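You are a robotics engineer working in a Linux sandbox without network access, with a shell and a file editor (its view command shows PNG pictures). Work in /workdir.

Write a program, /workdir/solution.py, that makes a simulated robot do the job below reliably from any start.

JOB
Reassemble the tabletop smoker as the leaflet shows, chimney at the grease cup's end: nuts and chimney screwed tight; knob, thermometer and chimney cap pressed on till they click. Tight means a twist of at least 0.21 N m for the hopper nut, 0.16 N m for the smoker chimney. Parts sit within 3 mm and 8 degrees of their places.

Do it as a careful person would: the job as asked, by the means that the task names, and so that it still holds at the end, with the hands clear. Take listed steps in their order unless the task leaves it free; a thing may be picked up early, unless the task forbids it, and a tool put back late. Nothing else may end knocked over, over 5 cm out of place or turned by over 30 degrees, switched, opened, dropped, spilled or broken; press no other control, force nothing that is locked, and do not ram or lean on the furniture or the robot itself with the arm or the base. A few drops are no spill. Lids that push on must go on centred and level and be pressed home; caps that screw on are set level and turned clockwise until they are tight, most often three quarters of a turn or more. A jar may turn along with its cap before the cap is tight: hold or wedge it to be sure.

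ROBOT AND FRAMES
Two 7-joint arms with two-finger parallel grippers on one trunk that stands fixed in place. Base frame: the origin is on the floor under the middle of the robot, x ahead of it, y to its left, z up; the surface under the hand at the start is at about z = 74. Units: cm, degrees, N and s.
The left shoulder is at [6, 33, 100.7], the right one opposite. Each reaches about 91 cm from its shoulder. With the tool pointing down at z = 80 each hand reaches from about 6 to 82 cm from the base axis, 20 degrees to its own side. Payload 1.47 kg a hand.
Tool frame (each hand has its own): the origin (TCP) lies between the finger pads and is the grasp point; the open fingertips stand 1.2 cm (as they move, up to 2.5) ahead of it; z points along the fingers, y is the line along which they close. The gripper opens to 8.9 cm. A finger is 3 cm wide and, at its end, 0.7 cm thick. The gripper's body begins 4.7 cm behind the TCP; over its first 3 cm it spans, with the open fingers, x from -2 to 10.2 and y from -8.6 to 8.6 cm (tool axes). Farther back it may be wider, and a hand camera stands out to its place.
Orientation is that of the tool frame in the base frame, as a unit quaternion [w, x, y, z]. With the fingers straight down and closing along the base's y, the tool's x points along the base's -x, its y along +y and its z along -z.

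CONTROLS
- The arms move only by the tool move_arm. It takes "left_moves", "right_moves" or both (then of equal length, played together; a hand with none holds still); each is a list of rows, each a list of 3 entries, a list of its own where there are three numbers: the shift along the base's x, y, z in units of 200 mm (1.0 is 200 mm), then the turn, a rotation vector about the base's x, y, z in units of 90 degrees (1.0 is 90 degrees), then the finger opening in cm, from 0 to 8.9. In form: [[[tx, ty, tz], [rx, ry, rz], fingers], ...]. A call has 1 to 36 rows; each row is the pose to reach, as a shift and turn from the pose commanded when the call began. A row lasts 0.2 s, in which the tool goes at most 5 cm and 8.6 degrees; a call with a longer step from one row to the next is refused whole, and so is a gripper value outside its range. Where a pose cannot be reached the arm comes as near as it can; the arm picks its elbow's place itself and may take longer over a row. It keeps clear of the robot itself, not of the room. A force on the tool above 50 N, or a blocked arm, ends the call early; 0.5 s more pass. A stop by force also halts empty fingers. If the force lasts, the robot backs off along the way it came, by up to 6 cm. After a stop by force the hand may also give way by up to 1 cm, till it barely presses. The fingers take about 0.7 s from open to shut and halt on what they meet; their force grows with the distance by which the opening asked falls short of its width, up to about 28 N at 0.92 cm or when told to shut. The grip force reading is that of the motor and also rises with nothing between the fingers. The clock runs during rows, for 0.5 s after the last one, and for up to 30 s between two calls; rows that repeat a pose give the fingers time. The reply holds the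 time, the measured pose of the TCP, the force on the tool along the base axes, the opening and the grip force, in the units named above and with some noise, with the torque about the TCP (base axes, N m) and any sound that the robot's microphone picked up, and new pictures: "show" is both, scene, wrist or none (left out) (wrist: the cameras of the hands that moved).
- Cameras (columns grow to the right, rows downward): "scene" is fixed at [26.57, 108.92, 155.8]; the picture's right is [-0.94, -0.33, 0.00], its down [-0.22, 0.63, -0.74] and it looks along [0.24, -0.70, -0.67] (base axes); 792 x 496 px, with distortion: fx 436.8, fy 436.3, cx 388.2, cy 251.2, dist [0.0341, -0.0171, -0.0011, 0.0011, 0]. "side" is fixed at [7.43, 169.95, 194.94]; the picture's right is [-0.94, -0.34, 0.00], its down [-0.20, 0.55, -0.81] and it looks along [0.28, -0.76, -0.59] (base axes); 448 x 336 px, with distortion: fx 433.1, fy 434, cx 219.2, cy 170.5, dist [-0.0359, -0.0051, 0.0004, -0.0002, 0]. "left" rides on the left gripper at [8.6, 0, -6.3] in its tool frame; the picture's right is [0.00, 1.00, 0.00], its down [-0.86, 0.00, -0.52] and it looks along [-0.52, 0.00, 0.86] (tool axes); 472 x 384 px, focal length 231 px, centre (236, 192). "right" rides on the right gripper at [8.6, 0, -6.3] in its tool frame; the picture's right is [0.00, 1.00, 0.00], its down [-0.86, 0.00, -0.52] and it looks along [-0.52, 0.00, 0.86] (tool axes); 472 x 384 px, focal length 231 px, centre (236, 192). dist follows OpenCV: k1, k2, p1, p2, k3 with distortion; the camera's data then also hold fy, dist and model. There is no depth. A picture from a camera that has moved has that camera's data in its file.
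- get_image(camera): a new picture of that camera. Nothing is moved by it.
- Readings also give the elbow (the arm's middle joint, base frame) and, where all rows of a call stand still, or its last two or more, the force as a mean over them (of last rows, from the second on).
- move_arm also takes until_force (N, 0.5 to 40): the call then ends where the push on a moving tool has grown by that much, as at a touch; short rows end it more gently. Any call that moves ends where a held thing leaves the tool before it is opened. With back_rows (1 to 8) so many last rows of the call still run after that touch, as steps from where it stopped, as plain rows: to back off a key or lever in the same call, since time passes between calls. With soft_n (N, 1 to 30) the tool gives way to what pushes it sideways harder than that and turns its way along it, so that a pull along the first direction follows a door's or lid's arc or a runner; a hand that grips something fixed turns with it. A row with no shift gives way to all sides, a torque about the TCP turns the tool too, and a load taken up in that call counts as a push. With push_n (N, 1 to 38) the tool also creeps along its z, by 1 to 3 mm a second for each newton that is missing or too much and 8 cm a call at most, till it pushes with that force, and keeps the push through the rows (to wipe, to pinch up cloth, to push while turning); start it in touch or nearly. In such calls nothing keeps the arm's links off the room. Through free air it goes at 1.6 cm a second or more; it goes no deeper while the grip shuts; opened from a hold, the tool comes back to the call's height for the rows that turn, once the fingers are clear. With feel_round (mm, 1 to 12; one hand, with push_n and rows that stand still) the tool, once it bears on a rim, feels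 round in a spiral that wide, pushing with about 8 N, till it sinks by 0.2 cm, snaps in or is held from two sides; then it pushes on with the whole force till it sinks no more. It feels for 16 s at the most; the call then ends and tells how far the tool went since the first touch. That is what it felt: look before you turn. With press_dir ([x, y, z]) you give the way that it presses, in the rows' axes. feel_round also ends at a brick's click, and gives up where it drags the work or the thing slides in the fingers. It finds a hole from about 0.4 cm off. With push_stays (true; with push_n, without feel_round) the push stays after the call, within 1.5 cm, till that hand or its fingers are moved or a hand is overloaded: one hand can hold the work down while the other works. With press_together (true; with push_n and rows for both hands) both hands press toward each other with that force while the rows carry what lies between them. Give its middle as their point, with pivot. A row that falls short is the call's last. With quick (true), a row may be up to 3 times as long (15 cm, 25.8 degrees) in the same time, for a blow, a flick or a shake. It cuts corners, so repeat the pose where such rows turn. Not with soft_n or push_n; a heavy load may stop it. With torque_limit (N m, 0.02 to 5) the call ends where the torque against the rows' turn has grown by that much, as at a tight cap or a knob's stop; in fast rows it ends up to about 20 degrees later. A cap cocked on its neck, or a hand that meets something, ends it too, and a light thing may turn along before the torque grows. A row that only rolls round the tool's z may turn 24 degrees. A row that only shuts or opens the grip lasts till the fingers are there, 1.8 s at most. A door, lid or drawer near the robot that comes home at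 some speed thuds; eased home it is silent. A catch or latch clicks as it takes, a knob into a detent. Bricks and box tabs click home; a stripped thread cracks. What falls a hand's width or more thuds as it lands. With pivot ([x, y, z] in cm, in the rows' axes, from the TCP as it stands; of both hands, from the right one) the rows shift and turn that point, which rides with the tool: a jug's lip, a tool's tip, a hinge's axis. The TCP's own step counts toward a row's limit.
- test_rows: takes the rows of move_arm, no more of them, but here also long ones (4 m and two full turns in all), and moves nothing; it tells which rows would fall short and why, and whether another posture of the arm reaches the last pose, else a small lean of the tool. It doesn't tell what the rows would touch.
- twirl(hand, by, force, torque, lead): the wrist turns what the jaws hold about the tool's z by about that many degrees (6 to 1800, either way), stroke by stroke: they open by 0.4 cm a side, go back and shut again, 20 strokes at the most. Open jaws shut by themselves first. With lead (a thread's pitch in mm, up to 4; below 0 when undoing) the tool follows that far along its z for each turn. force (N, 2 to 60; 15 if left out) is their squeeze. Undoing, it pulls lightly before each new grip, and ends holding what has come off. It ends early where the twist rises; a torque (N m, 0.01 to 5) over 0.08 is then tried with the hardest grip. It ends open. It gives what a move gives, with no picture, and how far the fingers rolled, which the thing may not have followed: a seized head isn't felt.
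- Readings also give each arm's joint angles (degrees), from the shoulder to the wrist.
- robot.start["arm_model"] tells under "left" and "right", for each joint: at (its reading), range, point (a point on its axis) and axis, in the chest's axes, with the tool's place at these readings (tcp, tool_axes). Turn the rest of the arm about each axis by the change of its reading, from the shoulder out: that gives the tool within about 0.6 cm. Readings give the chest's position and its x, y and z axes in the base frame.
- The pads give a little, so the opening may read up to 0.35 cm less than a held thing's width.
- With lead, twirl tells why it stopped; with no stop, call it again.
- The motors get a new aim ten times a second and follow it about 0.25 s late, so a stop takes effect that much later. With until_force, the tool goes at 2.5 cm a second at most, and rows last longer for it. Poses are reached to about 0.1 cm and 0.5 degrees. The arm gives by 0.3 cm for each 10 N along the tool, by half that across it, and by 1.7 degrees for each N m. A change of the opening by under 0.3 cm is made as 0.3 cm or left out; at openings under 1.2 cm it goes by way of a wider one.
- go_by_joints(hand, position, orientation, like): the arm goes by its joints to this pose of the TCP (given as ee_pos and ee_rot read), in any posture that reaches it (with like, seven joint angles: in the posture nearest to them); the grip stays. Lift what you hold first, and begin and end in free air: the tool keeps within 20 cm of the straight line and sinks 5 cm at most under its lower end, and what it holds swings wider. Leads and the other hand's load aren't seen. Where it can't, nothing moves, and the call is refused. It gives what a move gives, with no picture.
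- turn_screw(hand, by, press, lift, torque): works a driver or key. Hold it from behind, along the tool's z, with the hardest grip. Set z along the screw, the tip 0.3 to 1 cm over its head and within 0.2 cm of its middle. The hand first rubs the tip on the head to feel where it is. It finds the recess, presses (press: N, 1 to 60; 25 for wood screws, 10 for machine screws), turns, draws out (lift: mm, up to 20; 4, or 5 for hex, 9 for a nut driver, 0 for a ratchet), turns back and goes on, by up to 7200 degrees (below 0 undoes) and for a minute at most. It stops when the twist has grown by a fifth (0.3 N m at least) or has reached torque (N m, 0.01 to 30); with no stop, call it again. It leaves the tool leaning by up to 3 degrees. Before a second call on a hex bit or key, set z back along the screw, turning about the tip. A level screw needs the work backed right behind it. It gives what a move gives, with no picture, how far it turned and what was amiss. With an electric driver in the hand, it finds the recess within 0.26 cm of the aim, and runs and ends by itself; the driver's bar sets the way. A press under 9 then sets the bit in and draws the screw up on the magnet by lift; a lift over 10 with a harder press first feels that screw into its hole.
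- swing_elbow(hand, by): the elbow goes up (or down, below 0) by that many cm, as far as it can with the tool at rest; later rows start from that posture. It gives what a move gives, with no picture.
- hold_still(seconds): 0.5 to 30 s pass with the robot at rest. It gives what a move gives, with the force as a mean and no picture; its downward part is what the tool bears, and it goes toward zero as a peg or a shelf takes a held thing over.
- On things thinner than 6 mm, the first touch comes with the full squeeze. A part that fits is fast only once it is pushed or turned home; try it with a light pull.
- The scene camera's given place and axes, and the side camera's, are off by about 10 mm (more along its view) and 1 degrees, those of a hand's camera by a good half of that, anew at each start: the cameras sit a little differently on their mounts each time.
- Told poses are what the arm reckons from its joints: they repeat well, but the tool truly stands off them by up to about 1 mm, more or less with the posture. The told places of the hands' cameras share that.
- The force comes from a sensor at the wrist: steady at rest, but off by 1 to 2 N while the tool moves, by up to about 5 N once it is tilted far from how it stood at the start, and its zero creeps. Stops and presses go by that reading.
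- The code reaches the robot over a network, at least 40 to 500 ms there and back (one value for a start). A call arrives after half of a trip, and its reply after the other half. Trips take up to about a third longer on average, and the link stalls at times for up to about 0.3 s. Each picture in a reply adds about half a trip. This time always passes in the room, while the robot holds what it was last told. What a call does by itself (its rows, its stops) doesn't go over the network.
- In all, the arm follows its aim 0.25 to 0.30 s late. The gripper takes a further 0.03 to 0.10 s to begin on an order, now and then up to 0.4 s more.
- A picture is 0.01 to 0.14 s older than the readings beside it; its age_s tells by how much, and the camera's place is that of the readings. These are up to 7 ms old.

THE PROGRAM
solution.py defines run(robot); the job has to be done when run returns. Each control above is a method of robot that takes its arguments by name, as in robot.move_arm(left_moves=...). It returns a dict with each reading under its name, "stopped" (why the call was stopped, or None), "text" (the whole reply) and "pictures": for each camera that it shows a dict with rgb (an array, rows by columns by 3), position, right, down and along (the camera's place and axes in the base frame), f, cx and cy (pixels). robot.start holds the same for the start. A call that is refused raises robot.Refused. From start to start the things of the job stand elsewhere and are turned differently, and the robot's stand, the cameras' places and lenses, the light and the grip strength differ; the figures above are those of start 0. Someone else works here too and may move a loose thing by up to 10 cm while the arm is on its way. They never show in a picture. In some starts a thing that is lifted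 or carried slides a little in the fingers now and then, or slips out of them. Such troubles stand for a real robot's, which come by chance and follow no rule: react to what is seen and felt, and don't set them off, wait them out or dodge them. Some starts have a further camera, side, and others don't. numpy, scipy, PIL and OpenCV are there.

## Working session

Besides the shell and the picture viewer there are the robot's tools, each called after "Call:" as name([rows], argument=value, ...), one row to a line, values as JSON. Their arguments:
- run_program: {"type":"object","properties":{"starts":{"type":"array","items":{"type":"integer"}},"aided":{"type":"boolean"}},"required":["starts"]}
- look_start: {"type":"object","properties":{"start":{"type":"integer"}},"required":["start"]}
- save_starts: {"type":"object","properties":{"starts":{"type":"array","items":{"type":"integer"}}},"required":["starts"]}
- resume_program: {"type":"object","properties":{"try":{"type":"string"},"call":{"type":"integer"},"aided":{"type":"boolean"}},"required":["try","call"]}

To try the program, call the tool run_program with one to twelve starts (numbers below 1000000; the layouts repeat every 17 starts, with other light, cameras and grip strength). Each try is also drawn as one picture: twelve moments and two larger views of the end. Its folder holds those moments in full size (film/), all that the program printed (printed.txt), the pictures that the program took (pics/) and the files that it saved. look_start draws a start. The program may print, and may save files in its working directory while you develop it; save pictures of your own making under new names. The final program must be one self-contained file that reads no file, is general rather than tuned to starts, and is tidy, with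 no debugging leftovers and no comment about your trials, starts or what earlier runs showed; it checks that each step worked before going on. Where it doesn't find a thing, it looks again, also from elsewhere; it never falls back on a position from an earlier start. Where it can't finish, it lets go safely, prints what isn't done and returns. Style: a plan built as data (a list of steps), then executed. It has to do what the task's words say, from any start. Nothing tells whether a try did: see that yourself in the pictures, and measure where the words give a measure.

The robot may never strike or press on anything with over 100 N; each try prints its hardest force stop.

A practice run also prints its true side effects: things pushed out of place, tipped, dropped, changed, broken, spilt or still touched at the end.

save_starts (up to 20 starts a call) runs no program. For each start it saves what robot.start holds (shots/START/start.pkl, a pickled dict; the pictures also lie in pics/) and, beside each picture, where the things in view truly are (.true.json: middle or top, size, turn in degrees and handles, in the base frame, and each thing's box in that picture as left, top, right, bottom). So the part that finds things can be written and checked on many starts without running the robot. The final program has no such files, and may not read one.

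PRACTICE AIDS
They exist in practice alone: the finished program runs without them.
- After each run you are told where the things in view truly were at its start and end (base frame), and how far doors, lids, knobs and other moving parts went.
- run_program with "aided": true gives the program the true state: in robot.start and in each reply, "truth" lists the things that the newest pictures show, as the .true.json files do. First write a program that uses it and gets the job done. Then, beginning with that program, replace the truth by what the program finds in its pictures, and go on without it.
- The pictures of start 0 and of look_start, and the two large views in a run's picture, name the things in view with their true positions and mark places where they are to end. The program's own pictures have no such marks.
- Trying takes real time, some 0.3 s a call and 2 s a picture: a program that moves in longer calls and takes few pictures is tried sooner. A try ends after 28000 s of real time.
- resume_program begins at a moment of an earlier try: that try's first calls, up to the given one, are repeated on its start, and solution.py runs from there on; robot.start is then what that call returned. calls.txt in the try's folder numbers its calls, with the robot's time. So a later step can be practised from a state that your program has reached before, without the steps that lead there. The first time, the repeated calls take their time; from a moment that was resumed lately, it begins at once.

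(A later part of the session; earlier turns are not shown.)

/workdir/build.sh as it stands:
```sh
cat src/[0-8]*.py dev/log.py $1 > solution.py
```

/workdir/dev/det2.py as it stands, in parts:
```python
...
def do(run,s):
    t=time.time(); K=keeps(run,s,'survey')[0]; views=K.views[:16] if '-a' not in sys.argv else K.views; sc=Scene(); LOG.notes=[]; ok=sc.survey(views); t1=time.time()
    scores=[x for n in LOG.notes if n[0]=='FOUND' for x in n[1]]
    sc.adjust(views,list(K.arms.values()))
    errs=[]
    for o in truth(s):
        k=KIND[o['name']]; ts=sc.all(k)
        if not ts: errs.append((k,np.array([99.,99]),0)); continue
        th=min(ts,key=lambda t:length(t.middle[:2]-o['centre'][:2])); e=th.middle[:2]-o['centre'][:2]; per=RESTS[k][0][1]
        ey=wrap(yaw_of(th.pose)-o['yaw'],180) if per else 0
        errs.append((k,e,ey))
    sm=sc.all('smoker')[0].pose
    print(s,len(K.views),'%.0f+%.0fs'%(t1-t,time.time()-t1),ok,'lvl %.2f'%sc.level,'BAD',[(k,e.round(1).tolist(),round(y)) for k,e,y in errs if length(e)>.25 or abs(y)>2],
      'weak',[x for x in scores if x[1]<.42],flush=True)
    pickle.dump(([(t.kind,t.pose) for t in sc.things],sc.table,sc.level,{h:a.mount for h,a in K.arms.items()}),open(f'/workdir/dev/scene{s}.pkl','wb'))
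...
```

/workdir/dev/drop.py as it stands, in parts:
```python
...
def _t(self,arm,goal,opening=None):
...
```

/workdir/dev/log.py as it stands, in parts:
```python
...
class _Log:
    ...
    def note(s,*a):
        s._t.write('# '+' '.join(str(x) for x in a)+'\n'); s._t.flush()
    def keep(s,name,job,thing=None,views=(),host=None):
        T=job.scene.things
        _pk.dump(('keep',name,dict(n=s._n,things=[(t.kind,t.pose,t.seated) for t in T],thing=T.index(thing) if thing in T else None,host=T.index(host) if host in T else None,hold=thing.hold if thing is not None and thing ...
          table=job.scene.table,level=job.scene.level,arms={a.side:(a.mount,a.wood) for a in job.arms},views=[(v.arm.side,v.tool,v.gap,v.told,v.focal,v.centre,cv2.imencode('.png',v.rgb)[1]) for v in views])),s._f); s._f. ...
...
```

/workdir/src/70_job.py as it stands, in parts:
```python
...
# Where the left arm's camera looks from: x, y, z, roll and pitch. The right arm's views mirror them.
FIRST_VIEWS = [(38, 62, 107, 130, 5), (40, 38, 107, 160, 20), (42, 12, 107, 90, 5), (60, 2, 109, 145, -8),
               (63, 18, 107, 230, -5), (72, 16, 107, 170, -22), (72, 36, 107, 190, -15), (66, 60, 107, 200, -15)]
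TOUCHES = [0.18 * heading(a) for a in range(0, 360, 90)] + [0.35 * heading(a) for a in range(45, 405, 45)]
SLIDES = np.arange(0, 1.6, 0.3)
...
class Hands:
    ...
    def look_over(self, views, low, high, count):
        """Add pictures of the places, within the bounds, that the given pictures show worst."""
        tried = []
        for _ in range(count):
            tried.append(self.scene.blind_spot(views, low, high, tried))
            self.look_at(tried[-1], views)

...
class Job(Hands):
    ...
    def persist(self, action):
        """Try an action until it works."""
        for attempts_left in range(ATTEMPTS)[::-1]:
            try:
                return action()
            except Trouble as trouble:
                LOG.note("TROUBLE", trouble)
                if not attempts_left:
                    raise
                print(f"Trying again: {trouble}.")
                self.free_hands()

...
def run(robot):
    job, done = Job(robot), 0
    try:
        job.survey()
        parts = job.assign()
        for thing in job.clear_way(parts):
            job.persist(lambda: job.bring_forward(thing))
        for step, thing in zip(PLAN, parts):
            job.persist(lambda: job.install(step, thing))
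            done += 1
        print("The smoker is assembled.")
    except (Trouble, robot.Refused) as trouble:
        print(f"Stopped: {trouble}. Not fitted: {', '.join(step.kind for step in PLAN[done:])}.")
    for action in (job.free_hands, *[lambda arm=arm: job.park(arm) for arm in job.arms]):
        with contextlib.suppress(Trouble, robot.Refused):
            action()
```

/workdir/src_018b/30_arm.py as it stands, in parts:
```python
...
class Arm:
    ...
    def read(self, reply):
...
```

```bash
cd /workdir; export OMP_NUM_THREADS=1 OPENBLAS_NUM_THREADS=1
python - <<'E'
from tools.ed import *
sub('70_job.py','''FIRST_VIEWS = [(38, 62, 107, 130, 5), (40, 38, 107, 160, 20), (42, 12, 107, 90, 5), (60, 2, 109, 145, -8),
               (63, 18, 107, 230, -5), (72, 16, 107, 170, -22), (72, 36, 107, 190, -15), (66, 60, 107, 200, -15)]''',
'''FIRST_VIEWS = [(38, 62, 107, 130, 5), (40, 38, 107, 160, 20), (42, 12, 107, 90, 5),
               (60, 2, 109, 145, -8), (63, 18, 107, 230, -5), (72, 16, 107, 170, -22),
               (72, 36, 107, 190, -15), (66, 60, 107, 200, -15), (53, 46, 107, 185, 0)]''')
sub('70_job.py','''        tried = []
        for _ in range(count):
            tried.append''','''        tried, enough = [], len(views) + count
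        while len(views) < enough and len(tried) < 4 * count:
            tried.append''')
sub('70_job.py','''            except Trouble as trouble:
                LOG.note("TROUBLE", trouble)''','''            except Exception as trouble:
                LOG.note("TROUBLE", trouble)''')
sub('70_job.py','''    except (Trouble, robot.Refused) as trouble:
        print(f"Stopped''','''    except Exception as trouble:
        print(f"Stopped''')
sub('70_job.py','''        with contextlib.suppress(Trouble, robot.Refused):
            action()''','''        with contextlib.suppress(Exception):
            action()''')
s=open('dev/log.py').read()
s=s.replace('''        s._t.write('# '+' '.join(str(x) for x in a)+'\\n'); s._t.flush()''','''        s._t.write('# '+' '.join(str(x) for x in a)+'\\n'); s._t.flush()
        if a[0]=='TROUBLE' and not isinstance(a[1],Trouble):
            import traceback; s._t.write('# CRASH '+traceback.format_exc()[-1500:]); print('CRASH',traceback.format_exc()[-600:])''')
open('dev/log.py','w').write(s)
E
sed -i 's/views=K.views\[:16\]/views=K.views[:16+2*(sys.argv[1]>"018")]/' dev/det2.py
cat dev/fall.py | head -40; cat dev/ev.py | head -50
timeout 500 python -m dev.fall 34,40 hopper 2>&1 | tail -20 | cut -c1-220 & timeout 500 python -m dev.plan 51 52 2>&1 | tail -12 | cut -c1-420; wait
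```

```text
from dev.lib import *
import sys
from scipy.spatial import ConvexHull
def settle(kind,pose):
    S=SOLIDS[kind]; com=S.dust.mean(0); V=S.vertices-com; R=pose[:3,:3].copy()
    h=lambda R:-(V@R[2]).min()
    for st in (2,.5):
        for _ in range(300):
            c=[turn(st*heading(a))@R for a in range(0,360,20)]; b=min(c,key=h)
            if h(b)>h(R)-(2e-3*st if kind in ROUND else 1e-6): break
            R=b
    p=frame([0,0,0],R); return at(*carry(pose,S.middle)[:2],TABLE)@resting(S,p)
def do(s,kinds):
    rng=np.random.default_rng(s)
    sc,arms=plan_scene(s); job=Job.__new__(Job); job.scene=sc; job.arms=arms; parts=job.assign(); sm=sc.all('smoker')[0].pose[:2,3]
    for step,th in zip(PLAN,parts):
        kind=step.kind; host=sc.all(step.host)[0]
        goals=[host.pose@step.seat@at(yaw=a) for a in range(0,360,20 if kind in ROUND else RESTS[kind][0][1])]
        rests=[r for r,_ in FALLEN.get(kind,[])]+([resting(th.solid,ALIKE[kind])] if kind in('cup','pot','knob','nut','chimney') else [])
        for rest in rests if not kinds or kind in kinds else []:
            rel=Relief(sc.blockers(th))
            for _ in range(999):
                xy=sm+rng.uniform([-22,-42],[18,30]); p=at(*xy,TABLE,rng.uniform(0,360))@rest
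                if rel.maps[1][rel.cells(carry(p,th.solid.dust[::20]))].max()<=TABLE: break
            th.pose=p; txt='%d %s %.0f at %s:'%(s,kind,tilt_of(p),(xy-sm).round()); t=time.time()
            for hop in range(6):
                m=Router(sc,arms,th).route(goals,step.rise)
                if np.isinf(m.cost):
                    c,a,tl,sh=Router(sc,arms,th).sweep()
                    if np.isinf(c): txt+=' FAIL-take'; pickle.dump(([(t.kind,t.pose) for t in sc.things],sc.things.index(th),sc.table),open('v/fail_%d_%s.pkl'%(s,kind),'wb')); break
                    txt+=' SWEEP%s%.0f%s'%(a.side[0],length(lean_of(tl)),sh[:2].round()); th.pose=shifted(th.pose,sh-.7*unit(sh)); continue
                t0=length(lean_of(th.plain_pose@m.grip)); c=m.cost
                th.holder,th.pinch,th.grip=m.arm,m.pinch,m.grip
                m=Router(sc,arms,th).route(goals,step.rise); th.holder=None
                if np.isinf(m.cost): txt+=' FAIL-put'; break
                txt+=' %s%.0f/%.0f(%.0f)'%(m.arm.side[0],t0,length(lean_of(m.goal@m.grip)),c)
                if any(m.goal is g for g in goals): break
                th.pose=settle(kind,m.goal); txt+='>%.0f>%.0f'%(tilt_of(m.goal),tilt_of(th.pose))
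            else: txt+=' FAIL-loop'
            print(txt,'%.0fs'%(time.time()-t),flush=True)
from dev.lab import *
import sys
ids=[int(a) for a in sys.argv[2:]] or range(100)
for i in list(ids)[int(sys.argv[1])::2]:
    t=time.time(); K=case(i); th=K.thing; th.lost=True; sc=K.scene; last=th.middle; txt=''
    for n,r,least in ((3,9,.42),(7,20,.33)):
        r+=th.solid.radius; g=Hunt(sc,th,K.views[:n]).within(last[:2]-r,last[:2]+r)
        txt+=' [%.2f %s t%.0f a%d %s]'%(g.score,carry(g.pose,th.solid.middle).round(1),tilt_of(g.pose),g.askew,label(K,g.pose))
        if merit(g)>least or len(K.views)<=n: break
    ok=label(K,g.pose) and merit(g)>least
    if merit(g)>least:
        th.pose,th.askew,th.fallen,th.views,th.lost=g.pose,g.askew,True,K.views[:n],False
        if K.takes and length(K.takes[0][1].tool[:2,3]-th.middle[:2])<8:
            LOG.notes=[]; r=sc.refine(th,K.takes[0]); txt+=' REF %s %s t%.0f %s'%(LOG.notes[-1][2],th.middle.round(1),tilt_of(th.pose),label(K,th.pose)); ok=r and label(K,th.pose)
        arms=plan_scene(34)[1]; step=[s for s in PLAN if s.kind==th.kind][0]; host=sc.all(step.host)[0]
        m=Router(sc,arms,th).route([host.pose@step.seat@at(yaw=a) for a in range(0,360,20 if th.kind in ROUND else RESTS[th.kind][0][1])],step.rise); txt+=' cost %.0f'%m.cost
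        ok=ok and m.cost<12
    print('OK ' if ok else 'XX ',i,K.kind,len(K.views),txt,'%.0fs'%(time.time()-t),'' if ok else K.true,flush=True)
51 9s nut:r14(3)Sr35~100 grate:r35(6) hood:l38(11) thermometer:l20(8) chimney:l50/40(9)l(9)
52 8s grate:r20(6) hood:l20(8) chimney:l60/30(7)l(7)
34 hopper 41 at [13. 23.]: l41/0(2) 0s
34 hopper 90 at [ -4. -40.]: SWEEPr23[11. -6.] SWEEPr14[ 2. -6.] SWEEPr27[-11.   6.] SWEEPr8[ 7. -2.] FAIL-take 18s
40 hopper 41 at [16. 26.]: l1/40(3) 0s
40 hopper 90 at [17. 11.]: SWEEPl0[ 2. -6.] FAIL-take 5s
```

```bash
cd /workdir; export OMP_NUM_THREADS=1 OPENBLAS_NUM_THREADS=1
sh build.sh; rm -rf src_019; cp -r src src_019; python -c "import ast;ast.parse(open('solution.py').read())"; tail -5 solution.py; grep -c DROP solution.py
(nohup python -m dev.ev 0 > /tmp/e0.txt 2>&1; nohup python -m dev.ev 1 > /tmp/e1.txt 2>&1) > /dev/null 2>&1 &
```

```text
    global LOG
    LOG=_Log(robot); c=_time.process_time()
    np.set_printoptions(suppress=True,linewidth=200)
    try: _run(LOG)
    finally: print('real %.0f cpu %.0f'%(_time.time()-LOG._t0,_time.process_time()-c))
0
```

Call:
run_program(starts=[68,69,70,71,72,73,74,75,76,77,78,79])

```text
start 68: the program ran to its end; ended at 1511 s after 641 calls; force stops 0; side effects: none; picture: runs/019_start68/film.png
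truly, at the start (base frame, cm): pellet auger middle [47.4, -35.0, 75.2], turned 153.0 degrees; auger motor middle [38.9, 5.6, 76.3], turned -162.0 degrees; draft fan middle [34.5, 31.6, 76.8], turned -61.0 degrees; small pellet hopper middle [55.1, -21.6, 78.5], turned -97.0 degrees; hopper guard middle [60.6, -43.6, 75.2], turned 112.0 degrees; hopper cover middle [40.2, -46.1, 75.5], turned 168.0 degrees; fire pot middle [35.1, 40.3, 75.8], turned -143.0 degrees; burn plate middle [37.4, 24.5, 76.0], turned -95.0 degrees; heat baffle middle [36.5, 51.9, 77.1], turned -176.0 degrees; small drip pan middle [53.0, 56.6, 74.9], turned -86.0 degrees; half grate middle [78.4, -22.4, 75.2], turned -89.0 degrees; half grate middle [84.3, -40.6, 75.2], turned -60.0 degrees; grease cup middle [43.5, 14.3, 76.4], turned 67.0 degrees; smoker hood middle [87.6, 59.6, 79.5], turned 59.0 degrees; control knob middle [51.9, -45.6, 74.9], turned 175.0 degrees; hopper nut middle [38.8, -26.6, 74.7], turned -100.0 degrees
truly, at the end (base frame, cm): pellet auger middle [60.1, -0.5, 79.9], turned -90.0 degrees; auger motor middle [59.9, -9.3, 83.3], turned -90.0 degrees; draft fan middle [68.3, -9.3, 83.8], turned -90.0 degrees; small pellet hopper middle [60.1, -0.5, 85.9], turned -90.0 degrees; hopper guard middle [60.1, -0.5, 88.7], turned 90.0 degrees; hopper cover middle [60.0, -0.6, 91.4], turned -90.0 degrees; fire pot middle [60.1, 19.0, 78.8], turned 157.0 degrees; burn plate middle [60.1, 19.1, 79.4], turned -129.0 degrees; heat baffle middle [60.2, 19.0, 80.1], turned 90.0 degrees; small drip pan middle [60.1, 19.0, 84.5], turned 90.0 degrees; half grate middle [60.0, 12.6, 86.8], turned -90.0 degrees; half grate middle [60.1, 25.4, 86.8], turned -90.0 degrees; grease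 cup middle [60.1, 35.8, 79.2], turned -63.0 degrees; smoker hood middle [60.1, 18.9, 92.3], turned -90.0 degrees; control knob middle [52.7, -9.3, 81.9], turned -136.0 degrees; hopper nut middle [69.2, -0.5, 89.2], turned -156.0 degrees
Trying again: the pot slipped out of the fingers.
The smoker is assembled.
real 2871 cpu 124

start 69: the program ran to its end; ended at 1680 s after 700 calls; force stops 0; side effects: none; picture: runs/019_start69/film.png
truly, at the start (base frame, cm): pellet auger middle [30.9, 0.1, 75.2], turned 106.0 degrees; auger motor middle [38.3, 5.4, 76.3], turned -118.0 degrees; draft fan middle [28.5, -13.4, 76.8], turned -159.0 degrees; small pellet hopper middle [51.1, -27.5, 78.5], turned -89.0 degrees; hopper guard middle [61.3, -41.4, 75.2], turned 14.0 degrees; hopper cover middle [44.7, -44.9, 75.5], turned 110.0 degrees; fire pot middle [35.8, 34.6, 75.8], turned 59.0 degrees; burn plate middle [28.7, 14.3, 76.0], turned -122.0 degrees; heat baffle middle [34.8, 49.5, 77.1], turned -80.0 degrees; small drip pan middle [54.7, 49.9, 74.9], turned -98.0 degrees; half grate middle [83.8, -27.6, 75.2], turned -21.0 degrees; half grate middle [78.9, -49.7, 75.2], turned 75.0 degrees; grease cup middle [31.0, 23.8, 76.4], turned -104.0 degrees; smoker hood middle [83.0, 50.4, 79.5], turned 12.0 degrees; control knob middle [30.3, -53.4, 74.9], turned 73.0 degrees; hopper nut middle [30.7, -33.8, 74.7], turned -161.0 degrees
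truly, at the end (base frame, cm): auger motor middle [55.1, -14.3, 83.3], turned -90.0 degrees; draft fan middle [63.2, -14.3, 83.8], turned -90.0 degrees; small pellet hopper middle [55.1, -5.5, 85.9], turned -91.0 degrees; hopper guard middle [55.2, -5.5, 88.7], turned 89.0 degrees; hopper cover middle [55.1, -5.5, 91.4], turned 89.0 degrees; fire pot middle [54.9, 14.0, 78.8], turned 9.0 degrees; burn plate middle [55.0, 14.0, 79.4], turned -135.0 degrees; heat baffle middle [55.0, 14.0, 80.1], turned 90.0 degrees; small drip pan middle [55.0, 14.1, 84.5], turned 90.0 degrees; half grate middle [55.1, 20.4, 86.8], turned 90.0 degrees; half grate middle [54.8, 7.6, 86.8], turned 89.0 degrees; grease cup middle [55.1, 30.9, 79.2], turned 7.0 degrees; smoker hood middle [55.0, 14.0, 92.3], turned -90.0 degrees; control knob middle [47.7, -14.3, 81.9], turned 135.0 degrees; hopper nut middle [45.8, -5.5, 89.2], turned -153.0 degrees; hopper nut middle [64.2, -5.5, 89.2], turned -98.0 degrees
Trying again: the motor slipped out of the fingers.
The smoker is assembled.
real 3190 cpu 256

start 70: the program ran to its end; ended at 2102 s after 808 calls; force stops 0; side effects: none; picture: runs/019_start70/film.png
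truly, at the start (base frame, cm): pellet auger middle [46.0, -10.7, 75.6], turned 1.0 degrees; auger motor middle [49.6, -2.3, 76.3], turned 27.0 degrees; draft fan middle [44.0, -22.2, 76.8], turned -77.0 degrees; small pellet hopper middle [58.6, -21.5, 78.5], turned -94.0 degrees; hopper guard middle [65.5, -40.0, 75.2], turned 118.0 degrees; hopper cover middle [44.2, -37.9, 75.5], turned 99.0 degrees; fire pot middle [47.2, 32.9, 75.8], turned 73.0 degrees; burn plate middle [37.8, 12.7, 76.0], turned 72.0 degrees; heat baffle middle [44.8, 47.7, 77.1], turned 85.0 degrees; small drip pan middle [62.8, 55.2, 74.9], turned -79.0 degrees; half grate middle [80.9, -23.6, 75.2], turned -90.0 degrees; half grate middle [85.1, -42.6, 75.2], turned 5.0 degrees; grease cup middle [47.2, 24.2, 76.4], turned -173.0 degrees; smoker hood middle [93.1, 52.4, 79.5], turned -162.0 degrees; control knob middle [42.7, 4.8, 74.9], turned 53.0 degrees; hopper nut middle [38.4, -21.1, 74.7], turned -3.0 degrees
truly, at the end (base frame, cm): pellet auger middle [65.0, -0.5, 79.9], turned 90.0 degrees; auger motor middle [65.0, -9.2, 83.3], turned 90.0 degrees; draft fan middle [73.3, -9.3, 83.8], turned -90.0 degrees; small pellet hopper middle [65.0, -0.5, 85.9], turned -90.0 degrees; hopper guard middle [65.1, -0.4, 88.7], turned 91.0 degrees; hopper cover middle [65.0, -0.4, 91.4], turned 90.0 degrees; heat baffle middle [65.1, 19.0, 80.1], turned -90.0 degrees; small drip pan middle [65.0, 18.9, 84.5], turned 90.0 degrees; half grate middle [64.9, 12.5, 86.8], turned -90.0 degrees; half grate middle [78.0, -31.1, 75.2], turned 0.0 degrees; grease cup middle [64.9, 35.8, 79.2], turned 168.0 degrees; smoker hood middle [65.0, 19.1, 92.3], turned -90.0 degrees; control knob middle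 [57.7, -9.3, 81.9], turned 63.0 degrees; hopper nut middle [74.2, -0.5, 89.2], turned -56.0 degrees; hopper nut middle [55.8, -0.5, 89.2], turned 33.0 degrees; smoker chimney middle [66.2, 28.4, 97.8], turned 17.0 degrees
Trying again: the pot does not go into its place.
Trying again: the right arm does not reach that far.
Trying again: the right arm does not reach that far.
Trying again: the right arm does not reach that far.
GAVE UP the right arm does not reach that far
Trying again: the hood slipped out of the fingers.
The smoker is assembled.
real 3887 cpu 275

start 71: the program ran to its end; ended at 1492 s after 681 calls; force stops 0; side effects: none; picture: runs/019_start71/film.png
truly, at the start (base frame, cm): pellet auger middle [44.2, -19.3, 75.6], turned -20.0 degrees; auger motor middle [39.8, 9.3, 76.3], turned -150.0 degrees; draft fan middle [47.3, -7.8, 76.8], turned 153.0 degrees; small pellet hopper middle [59.9, -32.7, 78.5], turned -98.0 degrees; hopper guard middle [63.0, -48.5, 75.2], turned -79.0 degrees; hopper cover middle [46.6, -56.4, 75.5], turned -8.0 degrees; fire pot middle [46.4, 31.0, 75.8], turned -110.0 degrees; burn plate middle [42.8, 18.9, 76.0], turned 113.0 degrees; heat baffle middle [60.5, 36.3, 77.1], turned 85.0 degrees; small drip pan middle [62.8, 57.1, 74.9], turned -89.0 degrees; half grate middle [89.9, -30.9, 75.2], turned -74.0 degrees; half grate middle [84.5, -52.0, 75.2], turned -45.0 degrees; grease cup middle [50.1, 10.3, 76.4], turned 81.0 degrees; smoker hood middle [92.7, 46.8, 79.5], turned -157.0 degrees; control knob middle [41.2, -46.0, 74.9], turned -90.0 degrees; hopper nut middle [44.8, -33.9, 74.7], turned -14.0 degrees
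truly, at the end (base frame, cm): pellet auger middle [65.1, -10.4, 79.9], turned 90.0 degrees; auger motor middle [65.1, -19.3, 83.3], turned -90.0 degrees; draft fan middle [73.2, -19.3, 83.8], turned 90.0 degrees; small pellet hopper middle [64.9, -10.6, 85.9], turned -90.0 degrees; hopper guard middle [65.0, -10.6, 88.7], turned -90.0 degrees; hopper cover middle [65.0, -10.5, 91.4], turned 90.0 degrees; burn plate middle [64.9, 9.0, 79.4], turned 63.0 degrees; small drip pan middle [65.0, 9.1, 84.5], turned 90.0 degrees; half grate middle [65.1, 2.7, 86.8], turned -90.0 degrees; half grate middle [65.0, 15.4, 86.8], turned 90.0 degrees; grease cup middle [65.1, 25.8, 79.2], turned -130.0 degrees; smoker hood middle [65.0, 8.9, 92.3], turned -90.0 degrees; control knob middle [57.7, -19.3, 81.9], turned -42.0 degrees; hopper nut middle [55.8, -10.5, 89.2], turned -7.0 degrees; hopper nut middle [74.2, -10.5, 89.2], turned 123.0 degrees; smoker chimney middle [66.3, 18.1, 97.8], turned -60.0 degrees
Trying again: the guard slipped out of the fingers.
Trying again: the fingers did not close on the cup.
The smoker is assembled.
real 2982 cpu 149

start 72: the program ran to its end; ended at 1453 s after 591 calls; force stops 0; side effects: none; picture: runs/019_start72/film.png
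truly, at the start (base frame, cm): pellet auger middle [27.8, -18.0, 75.2], turned 106.0 degrees; auger motor middle [30.2, -3.5, 76.3], turned -177.0 degrees; draft fan middle [36.0, 2.4, 76.8], turned 12.0 degrees; small pellet hopper middle [50.3, -27.5, 78.5], turned -91.0 degrees; hopper guard middle [62.8, -44.4, 75.2], turned -70.0 degrees; hopper cover middle [38.7, -50.1, 75.5], turned -57.0 degrees; fire pot middle [32.1, 22.1, 75.8], turned -155.0 degrees; burn plate middle [31.7, 31.3, 76.0], turned -167.0 degrees; heat baffle middle [32.9, 43.8, 77.1], turned -88.0 degrees; small drip pan middle [48.9, 50.4, 74.9], turned -90.0 degrees; half grate middle [75.6, -27.1, 75.2], turned -97.0 degrees; half grate middle [79.3, -44.4, 75.2], turned -89.0 degrees; grease cup middle [32.7, 9.7, 76.4], turned 129.0 degrees; smoker hood middle [80.6, 49.2, 79.5], turned -73.0 degrees; control knob middle [40.6, -37.9, 74.9], turned -151.0 degrees; hopper nut middle [33.5, -25.2, 74.7], turned 88.0 degrees
truly, at the end (base frame, cm): pellet auger middle [55.1, -5.4, 79.9], turned 90.0 degrees; auger motor middle [55.0, -14.4, 83.3], turned 90.0 degrees; draft fan middle [63.3, -14.3, 83.8], turned 90.0 degrees; small pellet hopper middle [55.0, -5.5, 85.9], turned -90.0 degrees; hopper guard middle [55.1, -5.4, 88.7], turned -90.0 degrees; hopper cover middle [55.1, -5.4, 91.4], turned -90.0 degrees; fire pot middle [55.0, 13.9, 78.8], turned 176.0 degrees; burn plate middle [55.0, 13.9, 79.4], turned 124.0 degrees; heat baffle middle [55.0, 14.2, 80.1], turned 90.0 degrees; small drip pan middle [55.0, 14.1, 84.5], turned 90.0 degrees; half grate middle [55.0, 7.7, 86.8], turned -90.0 degrees; half grate middle [55.0, 20.4, 86.8], turned -90.0 degrees; grease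 cup middle [55.1, 30.8, 79.2], turned -100.0 degrees; smoker hood middle [55.1, 14.0, 92.3], turned -90.0 degrees; control knob middle [47.7, -14.3, 81.9], turned -121.0 degrees; hopper nut middle [64.2, -5.5, 89.2], turned 78.0 degrees
Trying again: the cup slipped out of the fingers.
Trying again: the cup slipped out of the fingers.
The smoker is assembled.
real 2635 cpu 124

start 73: the program ran to its end; ended at 1468 s after 603 calls; force stops 0; side effects: none; picture: runs/019_start73/film.png
truly, at the start (base frame, cm): pellet auger middle [31.6, -7.5, 75.5], turned 57.0 degrees; auger motor middle [33.6, 9.4, 76.3], turned -74.0 degrees; draft fan middle [26.1, 7.0, 76.8], turned 100.0 degrees; small pellet hopper middle [42.9, -21.8, 78.5], turned -86.0 degrees; hopper guard middle [53.0, -41.8, 75.2], turned -84.0 degrees; hopper cover middle [30.7, -38.1, 75.5], turned 129.0 degrees; fire pot middle [27.5, 34.6, 75.8], turned -51.0 degrees; burn plate middle [22.9, 17.4, 76.0], turned -90.0 degrees; heat baffle middle [28.3, 50.7, 77.1], turned -90.0 degrees; small drip pan middle [47.9, 57.4, 74.9], turned -92.0 degrees; half grate middle [66.3, -23.3, 75.2], turned -101.0 degrees; half grate middle [75.1, -42.8, 75.2], turned -59.0 degrees; grease cup middle [33.4, 24.1, 76.4], turned -88.0 degrees; smoker hood middle [74.5, 57.9, 79.5], turned 47.0 degrees; control knob middle [43.0, -33.8, 74.9], turned -142.0 degrees; hopper nut middle [22.6, -11.5, 74.7], turned 174.0 degrees
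truly, at the end (base frame, cm): pellet auger middle [50.0, -0.4, 79.9], turned 90.0 degrees; auger motor middle [50.1, -9.2, 83.3], turned 90.0 degrees; draft fan middle [58.2, -9.4, 83.8], turned 90.0 degrees; small pellet hopper middle [50.0, -0.4, 85.9], turned -90.0 degrees; hopper guard middle [50.1, -0.4, 88.7], turned -90.0 degrees; hopper cover middle [50.1, -0.4, 91.4], turned 90.0 degrees; fire pot middle [49.9, 19.1, 78.8], turned 159.0 degrees; burn plate middle [49.9, 18.9, 79.4], turned -118.0 degrees; heat baffle middle [50.0, 19.1, 80.1], turned 90.0 degrees; small drip pan middle [50.0, 19.2, 84.5], turned 90.0 degrees; half grate middle [50.1, 25.4, 86.8], turned -90.0 degrees; half grate middle [50.2, 12.8, 86.8], turned -90.0 degrees; grease cup middle [50.1, 35.8, 79.2], turned 145.0 degrees; smoker hood middle [49.9, 19.1, 92.3], turned -90.0 degrees; control knob middle [42.7, -9.3, 81.9], turned -46.0 degrees; hopper nut middle [40.8, -0.5, 89.2], turned 123.0 degrees
Trying again: the fingers did not close on the nut.
The smoker is assembled.
real 2785 cpu 180

start 74: the program ran to its end; ended at 1399 s after 585 calls; force stops 0; side effects: none; picture: runs/019_start74/film.png
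truly, at the start (base frame, cm): pellet auger middle [33.7, -6.9, 75.2], turned -22.0 degrees; auger motor middle [38.1, 3.1, 76.3], turned -70.0 degrees; draft fan middle [39.4, 17.3, 76.8], turned 111.0 degrees; small pellet hopper middle [48.2, -30.9, 78.5], turned -95.0 degrees; hopper guard middle [52.8, -50.5, 75.2], turned -81.0 degrees; hopper cover middle [41.0, -46.7, 75.5], turned -92.0 degrees; fire pot middle [36.7, 28.3, 75.8], turned -61.0 degrees; burn plate middle [28.2, 11.5, 76.0], turned -24.0 degrees; heat baffle middle [35.5, 40.1, 77.1], turned -89.0 degrees; small drip pan middle [53.4, 44.7, 74.9], turned -87.0 degrees; half grate middle [71.2, -32.5, 75.2], turned -90.0 degrees; half grate middle [72.0, -50.7, 75.2], turned 124.0 degrees; grease cup middle [35.0, 10.5, 76.4], turned -90.0 degrees; smoker hood middle [79.6, 51.3, 79.5], turned 160.0 degrees; control knob middle [35.5, -56.3, 74.9], turned 10.0 degrees; hopper nut middle [30.1, -43.5, 74.7], turned -88.0 degrees
truly, at the end (base frame, cm): pellet auger middle [55.0, -10.5, 79.9], turned 91.0 degrees; auger motor middle [55.0, -19.2, 83.3], turned -90.0 degrees; draft fan middle [63.2, -19.4, 83.8], turned 90.0 degrees; small pellet hopper middle [55.0, -10.4, 85.9], turned -90.0 degrees; hopper guard middle [55.2, -10.3, 88.7], turned -90.0 degrees; hopper cover middle [55.1, -10.4, 91.4], turned -90.0 degrees; fire pot middle [55.1, 9.0, 78.8], turned -32.0 degrees; burn plate middle [55.1, 8.9, 79.4], turned -38.0 degrees; heat baffle middle [54.9, 9.1, 80.1], turned 90.0 degrees; small drip pan middle [54.9, 9.1, 84.5], turned 90.0 degrees; half grate middle [55.0, 2.7, 86.8], turned -90.0 degrees; half grate middle [55.0, 15.5, 86.8], turned 90.0 degrees; grease cup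 middle [55.0, 25.9, 79.2], turned 60.0 degrees; smoker hood middle [54.9, 9.0, 92.3], turned -90.0 degrees; control knob middle [47.7, -19.3, 81.9], turned 39.0 degrees; hopper nut middle [45.8, -10.5, 89.2], turned -64.0 degrees
The smoker is assembled.
real 2660 cpu 123

start 75: the program ran to its end; ended at 1309 s after 576 calls; force stops 0; side effects: none; picture: runs/019_start75/film.png
truly, at the start (base frame, cm): pellet auger middle [33.5, -13.5, 76.0], turned -90.0 degrees; auger motor middle [35.9, 2.6, 76.3], turned -43.0 degrees; draft fan middle [39.0, 32.4, 76.8], turned -19.0 degrees; small pellet hopper middle [49.7, -26.6, 78.5], turned -97.0 degrees; hopper guard middle [56.9, -51.1, 75.2], turned -135.0 degrees; hopper cover middle [44.4, -42.7, 75.5], turned -89.0 degrees; fire pot middle [29.5, 28.8, 75.8], turned 48.0 degrees; burn plate middle [39.9, -13.6, 76.0], turned 95.0 degrees; heat baffle middle [34.9, 42.0, 77.1], turned -91.0 degrees; small drip pan middle [54.6, 52.7, 74.9], turned -88.0 degrees; half grate middle [76.3, -28.2, 75.2], turned -97.0 degrees; half grate middle [82.4, -47.7, 75.2], turned -19.0 degrees; grease cup middle [37.4, 15.7, 76.4], turned 157.0 degrees; smoker hood middle [80.1, 47.9, 79.5], turned -177.0 degrees; control knob middle [38.1, -52.5, 74.9], turned -78.0 degrees; hopper nut middle [29.8, -22.3, 74.7], turned 133.0 degrees
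truly, at the end (base frame, cm): pellet auger middle [55.0, -5.5, 79.9], turned -90.0 degrees; auger motor middle [55.0, -14.2, 83.3], turned 90.0 degrees; draft fan middle [63.2, -14.3, 83.8], turned -90.0 degrees; small pellet hopper middle [55.1, -5.4, 85.9], turned -90.0 degrees; hopper guard middle [55.2, -5.4, 88.7], turned -90.0 degrees; hopper cover middle [55.1, -5.3, 91.4], turned -90.0 degrees; fire pot middle [55.0, 14.1, 78.8], turned -63.0 degrees; burn plate middle [55.0, 14.2, 79.4], turned 169.0 degrees; heat baffle middle [55.1, 14.1, 80.1], turned 90.0 degrees; small drip pan middle [55.0, 14.2, 84.5], turned 90.0 degrees; half grate middle [55.1, 7.6, 86.8], turned -90.0 degrees; half grate middle [55.0, 20.3, 86.8], turned 90.0 degrees; grease cup middle [55.0, 30.9, 79.2], turned 8.0 degrees; smoker hood middle [55.0, 14.1, 92.3], turned -89.0 degrees; control knob middle [47.7, -14.3, 81.9], turned 26.0 degrees; hopper nut middle [64.2, -5.5, 89.2], turned 119.0 degrees
The smoker is assembled.
real 2480 cpu 103

start 76: the program ran to its end; ended at 1729 s after 666 calls; force stops 0; side effects: none; picture: runs/019_start76/film.png
truly, at the start (base frame, cm): pellet auger middle [35.1, -10.7, 75.5], turned 175.0 degrees; auger motor middle [37.8, 1.0, 76.3], turned -56.0 degrees; draft fan middle [44.6, -17.4, 76.8], turned -11.0 degrees; small pellet hopper middle [53.5, -27.0, 78.5], turned -90.0 degrees; hopper guard middle [61.6, -40.8, 75.2], turned 89.0 degrees; hopper cover middle [49.4, -41.5, 75.5], turned -65.0 degrees; fire pot middle [40.8, 29.8, 75.8], turned 94.0 degrees; burn plate middle [31.3, 14.6, 76.0], turned 71.0 degrees; heat baffle middle [39.1, 44.0, 77.1], turned 14.0 degrees; small drip pan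 middle [57.7, 50.3, 74.9], turned -82.0 degrees; half grate middle [77.6, -26.7, 75.2], turned -94.0 degrees; half grate middle [80.1, -46.0, 75.2], turned -40.0 degrees; grease cup middle [39.7, 20.6, 76.4], turned -107.0 degrees; smoker hood middle [84.2, 49.8, 79.5], turned -173.0 degrees; control knob middle [50.0, -55.4, 74.9], turned -96.0 degrees; hopper nut middle [35.1, -27.0, 74.7], turned -42.0 degrees
truly, at the end (base frame, cm): pellet auger middle [60.0, -5.4, 79.9], turned -90.0 degrees; auger motor middle [59.9, -14.4, 83.3], turned -90.0 degrees; draft fan middle [68.3, -14.3, 83.8], turned 90.0 degrees; small pellet hopper middle [60.1, -5.5, 85.9], turned -90.0 degrees; hopper guard middle [60.1, -5.4, 88.7], turned 90.0 degrees; hopper cover middle [60.1, -5.4, 91.4], turned -90.0 degrees; fire pot middle [60.0, 14.1, 78.8], turned 68.0 degrees; burn plate middle [60.0, 14.2, 79.4], turned 30.0 degrees; heat baffle middle [59.9, 14.0, 80.1], turned -90.0 degrees; small drip pan middle [60.0, 14.1, 84.5], turned 90.0 degrees; half grate middle [60.1, 7.6, 86.8], turned -90.0 degrees; half grate middle [59.9, 20.4, 86.8], turned -90.0 degrees; grease cup middle [60.0, 30.8, 79.2], turned 42.0 degrees; smoker hood middle [59.9, 14.1, 92.3], turned -90.0 degrees; hopper nut middle [50.8, -5.5, 89.2], turned -54.0 degrees; hopper nut middle [69.2, -5.5, 89.2], turned -115.0 degrees
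The smoker is assembled.
real 3155 cpu 242

start 77: the program ran to its end; ended at 1363 s after 557 calls; force stops 0; side effects: none; picture: runs/019_start77/film.png
truly, at the start (base frame, cm): pellet auger middle [33.5, -13.5, 76.0], turned -90.0 degrees; auger motor middle [34.4, 1.3, 76.3], turned 59.0 degrees; draft fan middle [39.9, -8.1, 76.8], turned 138.0 degrees; small pellet hopper middle [51.0, -28.3, 78.5], turned -81.0 degrees; hopper guard middle [59.9, -47.4, 75.2], turned -78.0 degrees; hopper cover middle [39.3, -49.0, 75.5], turned 129.0 degrees; fire pot middle [32.2, 30.9, 75.8], turned -96.0 degrees; burn plate middle [35.9, 20.6, 76.0], turned -124.0 degrees; heat baffle middle [33.7, 43.3, 77.1], turned -91.0 degrees; small drip pan middle [50.4, 48.3, 74.9], turned -91.0 degrees; half grate middle [78.7, -25.4, 75.2], turned -95.0 degrees; half grate middle [76.6, -42.4, 75.2], turned -86.0 degrees; grease cup middle [33.2, 11.5, 76.4], turned 71.0 degrees; smoker hood middle [75.9, 57.0, 79.5], turned 116.0 degrees; control knob middle [28.2, -35.4, 74.9], turned -50.0 degrees; hopper nut middle [29.1, -28.7, 74.7], turned -58.0 degrees
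truly, at the end (base frame, cm): pellet auger middle [55.0, -5.4, 79.9], turned -90.0 degrees; auger motor middle [55.0, -14.2, 83.3], turned 90.0 degrees; draft fan middle [63.2, -14.4, 83.8], turned 90.0 degrees; small pellet hopper middle [55.0, -5.5, 85.9], turned -90.0 degrees; hopper guard middle [55.1, -5.4, 88.7], turned -90.0 degrees; hopper cover middle [55.0, -5.4, 91.4], turned -91.0 degrees; fire pot middle [55.0, 14.0, 78.8], turned -106.0 degrees; burn plate middle [55.0, 13.9, 79.4], turned -116.0 degrees; heat baffle middle [55.0, 14.1, 80.1], turned 90.0 degrees; small drip pan middle [55.0, 14.1, 84.5], turned 90.0 degrees; half grate middle [55.0, 20.4, 86.8], turned -90.0 degrees; half grate middle [55.0, 7.7, 86.8], turned -90.0 degrees; grease cup middle [55.0, 30.9, 79.2], turned -159.0 degrees; smoker hood middle [54.9, 14.1, 92.3], turned -90.0 degrees; control knob middle [47.7, -14.3, 81.9], turned 2.0 degrees; hopper nut middle [45.8, -5.5, 89.2], turned -70.0 degrees
The smoker is assembled.
real 2527 cpu 113

start 78: the program ran to its end; ended at 1697 s after 691 calls; force stops 0; side effects: none; picture: runs/019_start78/film.png
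truly, at the start (base frame, cm): pellet auger middle [32.6, -7.6, 75.6], turned -31.0 degrees; auger motor middle [38.4, 10.6, 76.3], turned 163.0 degrees; draft fan middle [36.8, 3.2, 76.8], turned -135.0 degrees; small pellet hopper middle [47.8, -23.7, 78.5], turned -90.0 degrees; hopper guard middle [54.8, -37.1, 75.2], turned -89.0 degrees; hopper cover middle [44.0, -36.7, 75.5], turned -93.0 degrees; fire pot middle [37.2, 37.7, 75.8], turned 65.0 degrees; burn plate middle [30.6, 29.5, 76.0], turned -4.0 degrees; heat baffle middle [34.0, 51.2, 77.1], turned -84.0 degrees; small drip pan middle [50.3, 56.2, 74.9], turned -95.0 degrees; half grate middle [74.4, -26.4, 75.2], turned -89.0 degrees; half grate middle [71.8, -46.1, 75.2], turned -133.0 degrees; grease cup middle [37.8, 20.5, 76.4], turned -114.0 degrees; smoker hood middle [78.0, 53.6, 79.5], turned 10.0 degrees; control knob middle [31.9, -42.2, 74.9], turned 60.0 degrees; hopper nut middle [32.2, -20.5, 74.7], turned -155.0 degrees
truly, at the end (base frame, cm): pellet auger middle [55.0, -0.5, 79.9], turned 90.0 degrees; auger motor middle [55.1, -9.3, 83.3], turned 90.0 degrees; draft fan middle [63.3, -9.3, 83.8], turned -90.0 degrees; small pellet hopper middle [55.0, -0.4, 85.9], turned -90.0 degrees; hopper guard middle [55.0, -0.3, 88.7], turned -90.0 degrees; hopper cover middle [55.1, -0.4, 91.4], turned -90.0 degrees; fire pot middle [54.9, 19.0, 78.8], turned 30.0 degrees; burn plate middle [54.9, 19.1, 79.4], turned 6.0 degrees; heat baffle middle [55.0, 19.0, 80.1], turned 90.0 degrees; small drip pan middle [55.0, 19.2, 84.5], turned 90.0 degrees; half grate middle [55.0, 25.4, 86.8], turned -90.0 degrees; half grate middle [55.0, 12.6, 86.8], turned -90.0 degrees; grease cup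 middle [30.5, 24.9, 76.2], turned -96.0 degrees; smoker hood middle [55.0, 19.1, 92.3], turned -90.0 degrees; control knob middle [47.7, -9.3, 81.9], turned 127.0 degrees; hopper nut middle [45.8, -0.5, 89.2], turned -166.0 degrees
Trying again: the guard slipped out of the fingers.
Trying again: the cup slipped out of the fingers.
Trying again: the right arm does not reach that far.
Trying again: the right arm does not reach that far.
GAVE UP the right arm does not reach that far
Trying again: the grate slipped out of the fingers.
Trying again: the thermometer slipped out of the fingers.
The smoker is assembled.
real 3075 cpu 234

start 79: the program ran to its end; ended at 1545 s after 651 calls; force stops 0; side effects: none; picture: runs/019_start79/film.png
truly, at the start (base frame, cm): pellet auger middle [32.4, -9.7, 75.2], turned 70.0 degrees; auger motor middle [43.2, -0.8, 76.3], turned 93.0 degrees; draft fan middle [31.6, 4.4, 76.8], turned -104.0 degrees; small pellet hopper middle [52.8, -30.3, 78.5], turned -91.0 degrees; hopper guard middle [61.1, -54.5, 75.2], turned -68.0 degrees; hopper cover middle [46.9, -50.5, 75.5], turned -86.0 degrees; fire pot middle [39.3, 25.9, 75.8], turned 160.0 degrees; burn plate middle [37.8, 16.6, 76.0], turned 62.0 degrees; heat baffle middle [36.9, 39.5, 77.1], turned -91.0 degrees; small drip pan middle [58.0, 43.2, 74.9], turned -90.0 degrees; half grate middle [74.8, -34.8, 75.2], turned -89.0 degrees; half grate middle [80.7, -51.1, 75.2], turned -92.0 degrees; grease cup middle [39.8, 7.3, 76.4], turned -14.0 degrees; smoker hood middle [83.5, 50.5, 79.5], turned -55.0 degrees; control knob middle [43.5, -11.5, 74.9], turned 123.0 degrees; hopper nut middle [37.7, -30.0, 74.7], turned -130.0 degrees
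truly, at the end (base frame, cm): pellet auger middle [60.0, -10.5, 79.9], turned 90.0 degrees; auger motor middle [60.1, -19.2, 83.3], turned 90.0 degrees; draft fan middle [68.3, -19.3, 83.8], turned -90.0 degrees; small pellet hopper middle [60.1, -10.4, 85.9], turned -90.0 degrees; hopper guard middle [60.2, -10.4, 88.7], turned -90.0 degrees; hopper cover middle [60.2, -10.3, 91.4], turned -90.0 degrees; fire pot middle [60.1, 9.0, 78.8], turned 150.0 degrees; burn plate middle [60.1, 8.9, 79.4], turned 24.0 degrees; heat baffle middle [60.2, 9.1, 80.1], turned 90.0 degrees; small drip pan middle [60.0, 9.1, 84.5], turned 90.0 degrees; half grate middle [60.0, 15.4, 86.8], turned -90.0 degrees; half grate middle [59.9, 2.7, 86.8], turned -90.0 degrees; grease cup middle [60.0, 25.8, 79.2], turned 136.0 degrees; smoker hood middle [59.9, 8.9, 92.3], turned -90.0 degrees; hopper nut middle [50.8, -10.5, 89.2], turned -125.0 degrees; hopper nut middle [69.2, -10.5, 89.2], turned -112.0 degrees
Trying again: the fingers did not close on the nut.
The smoker is assembled.
real 3005 cpu 225
```

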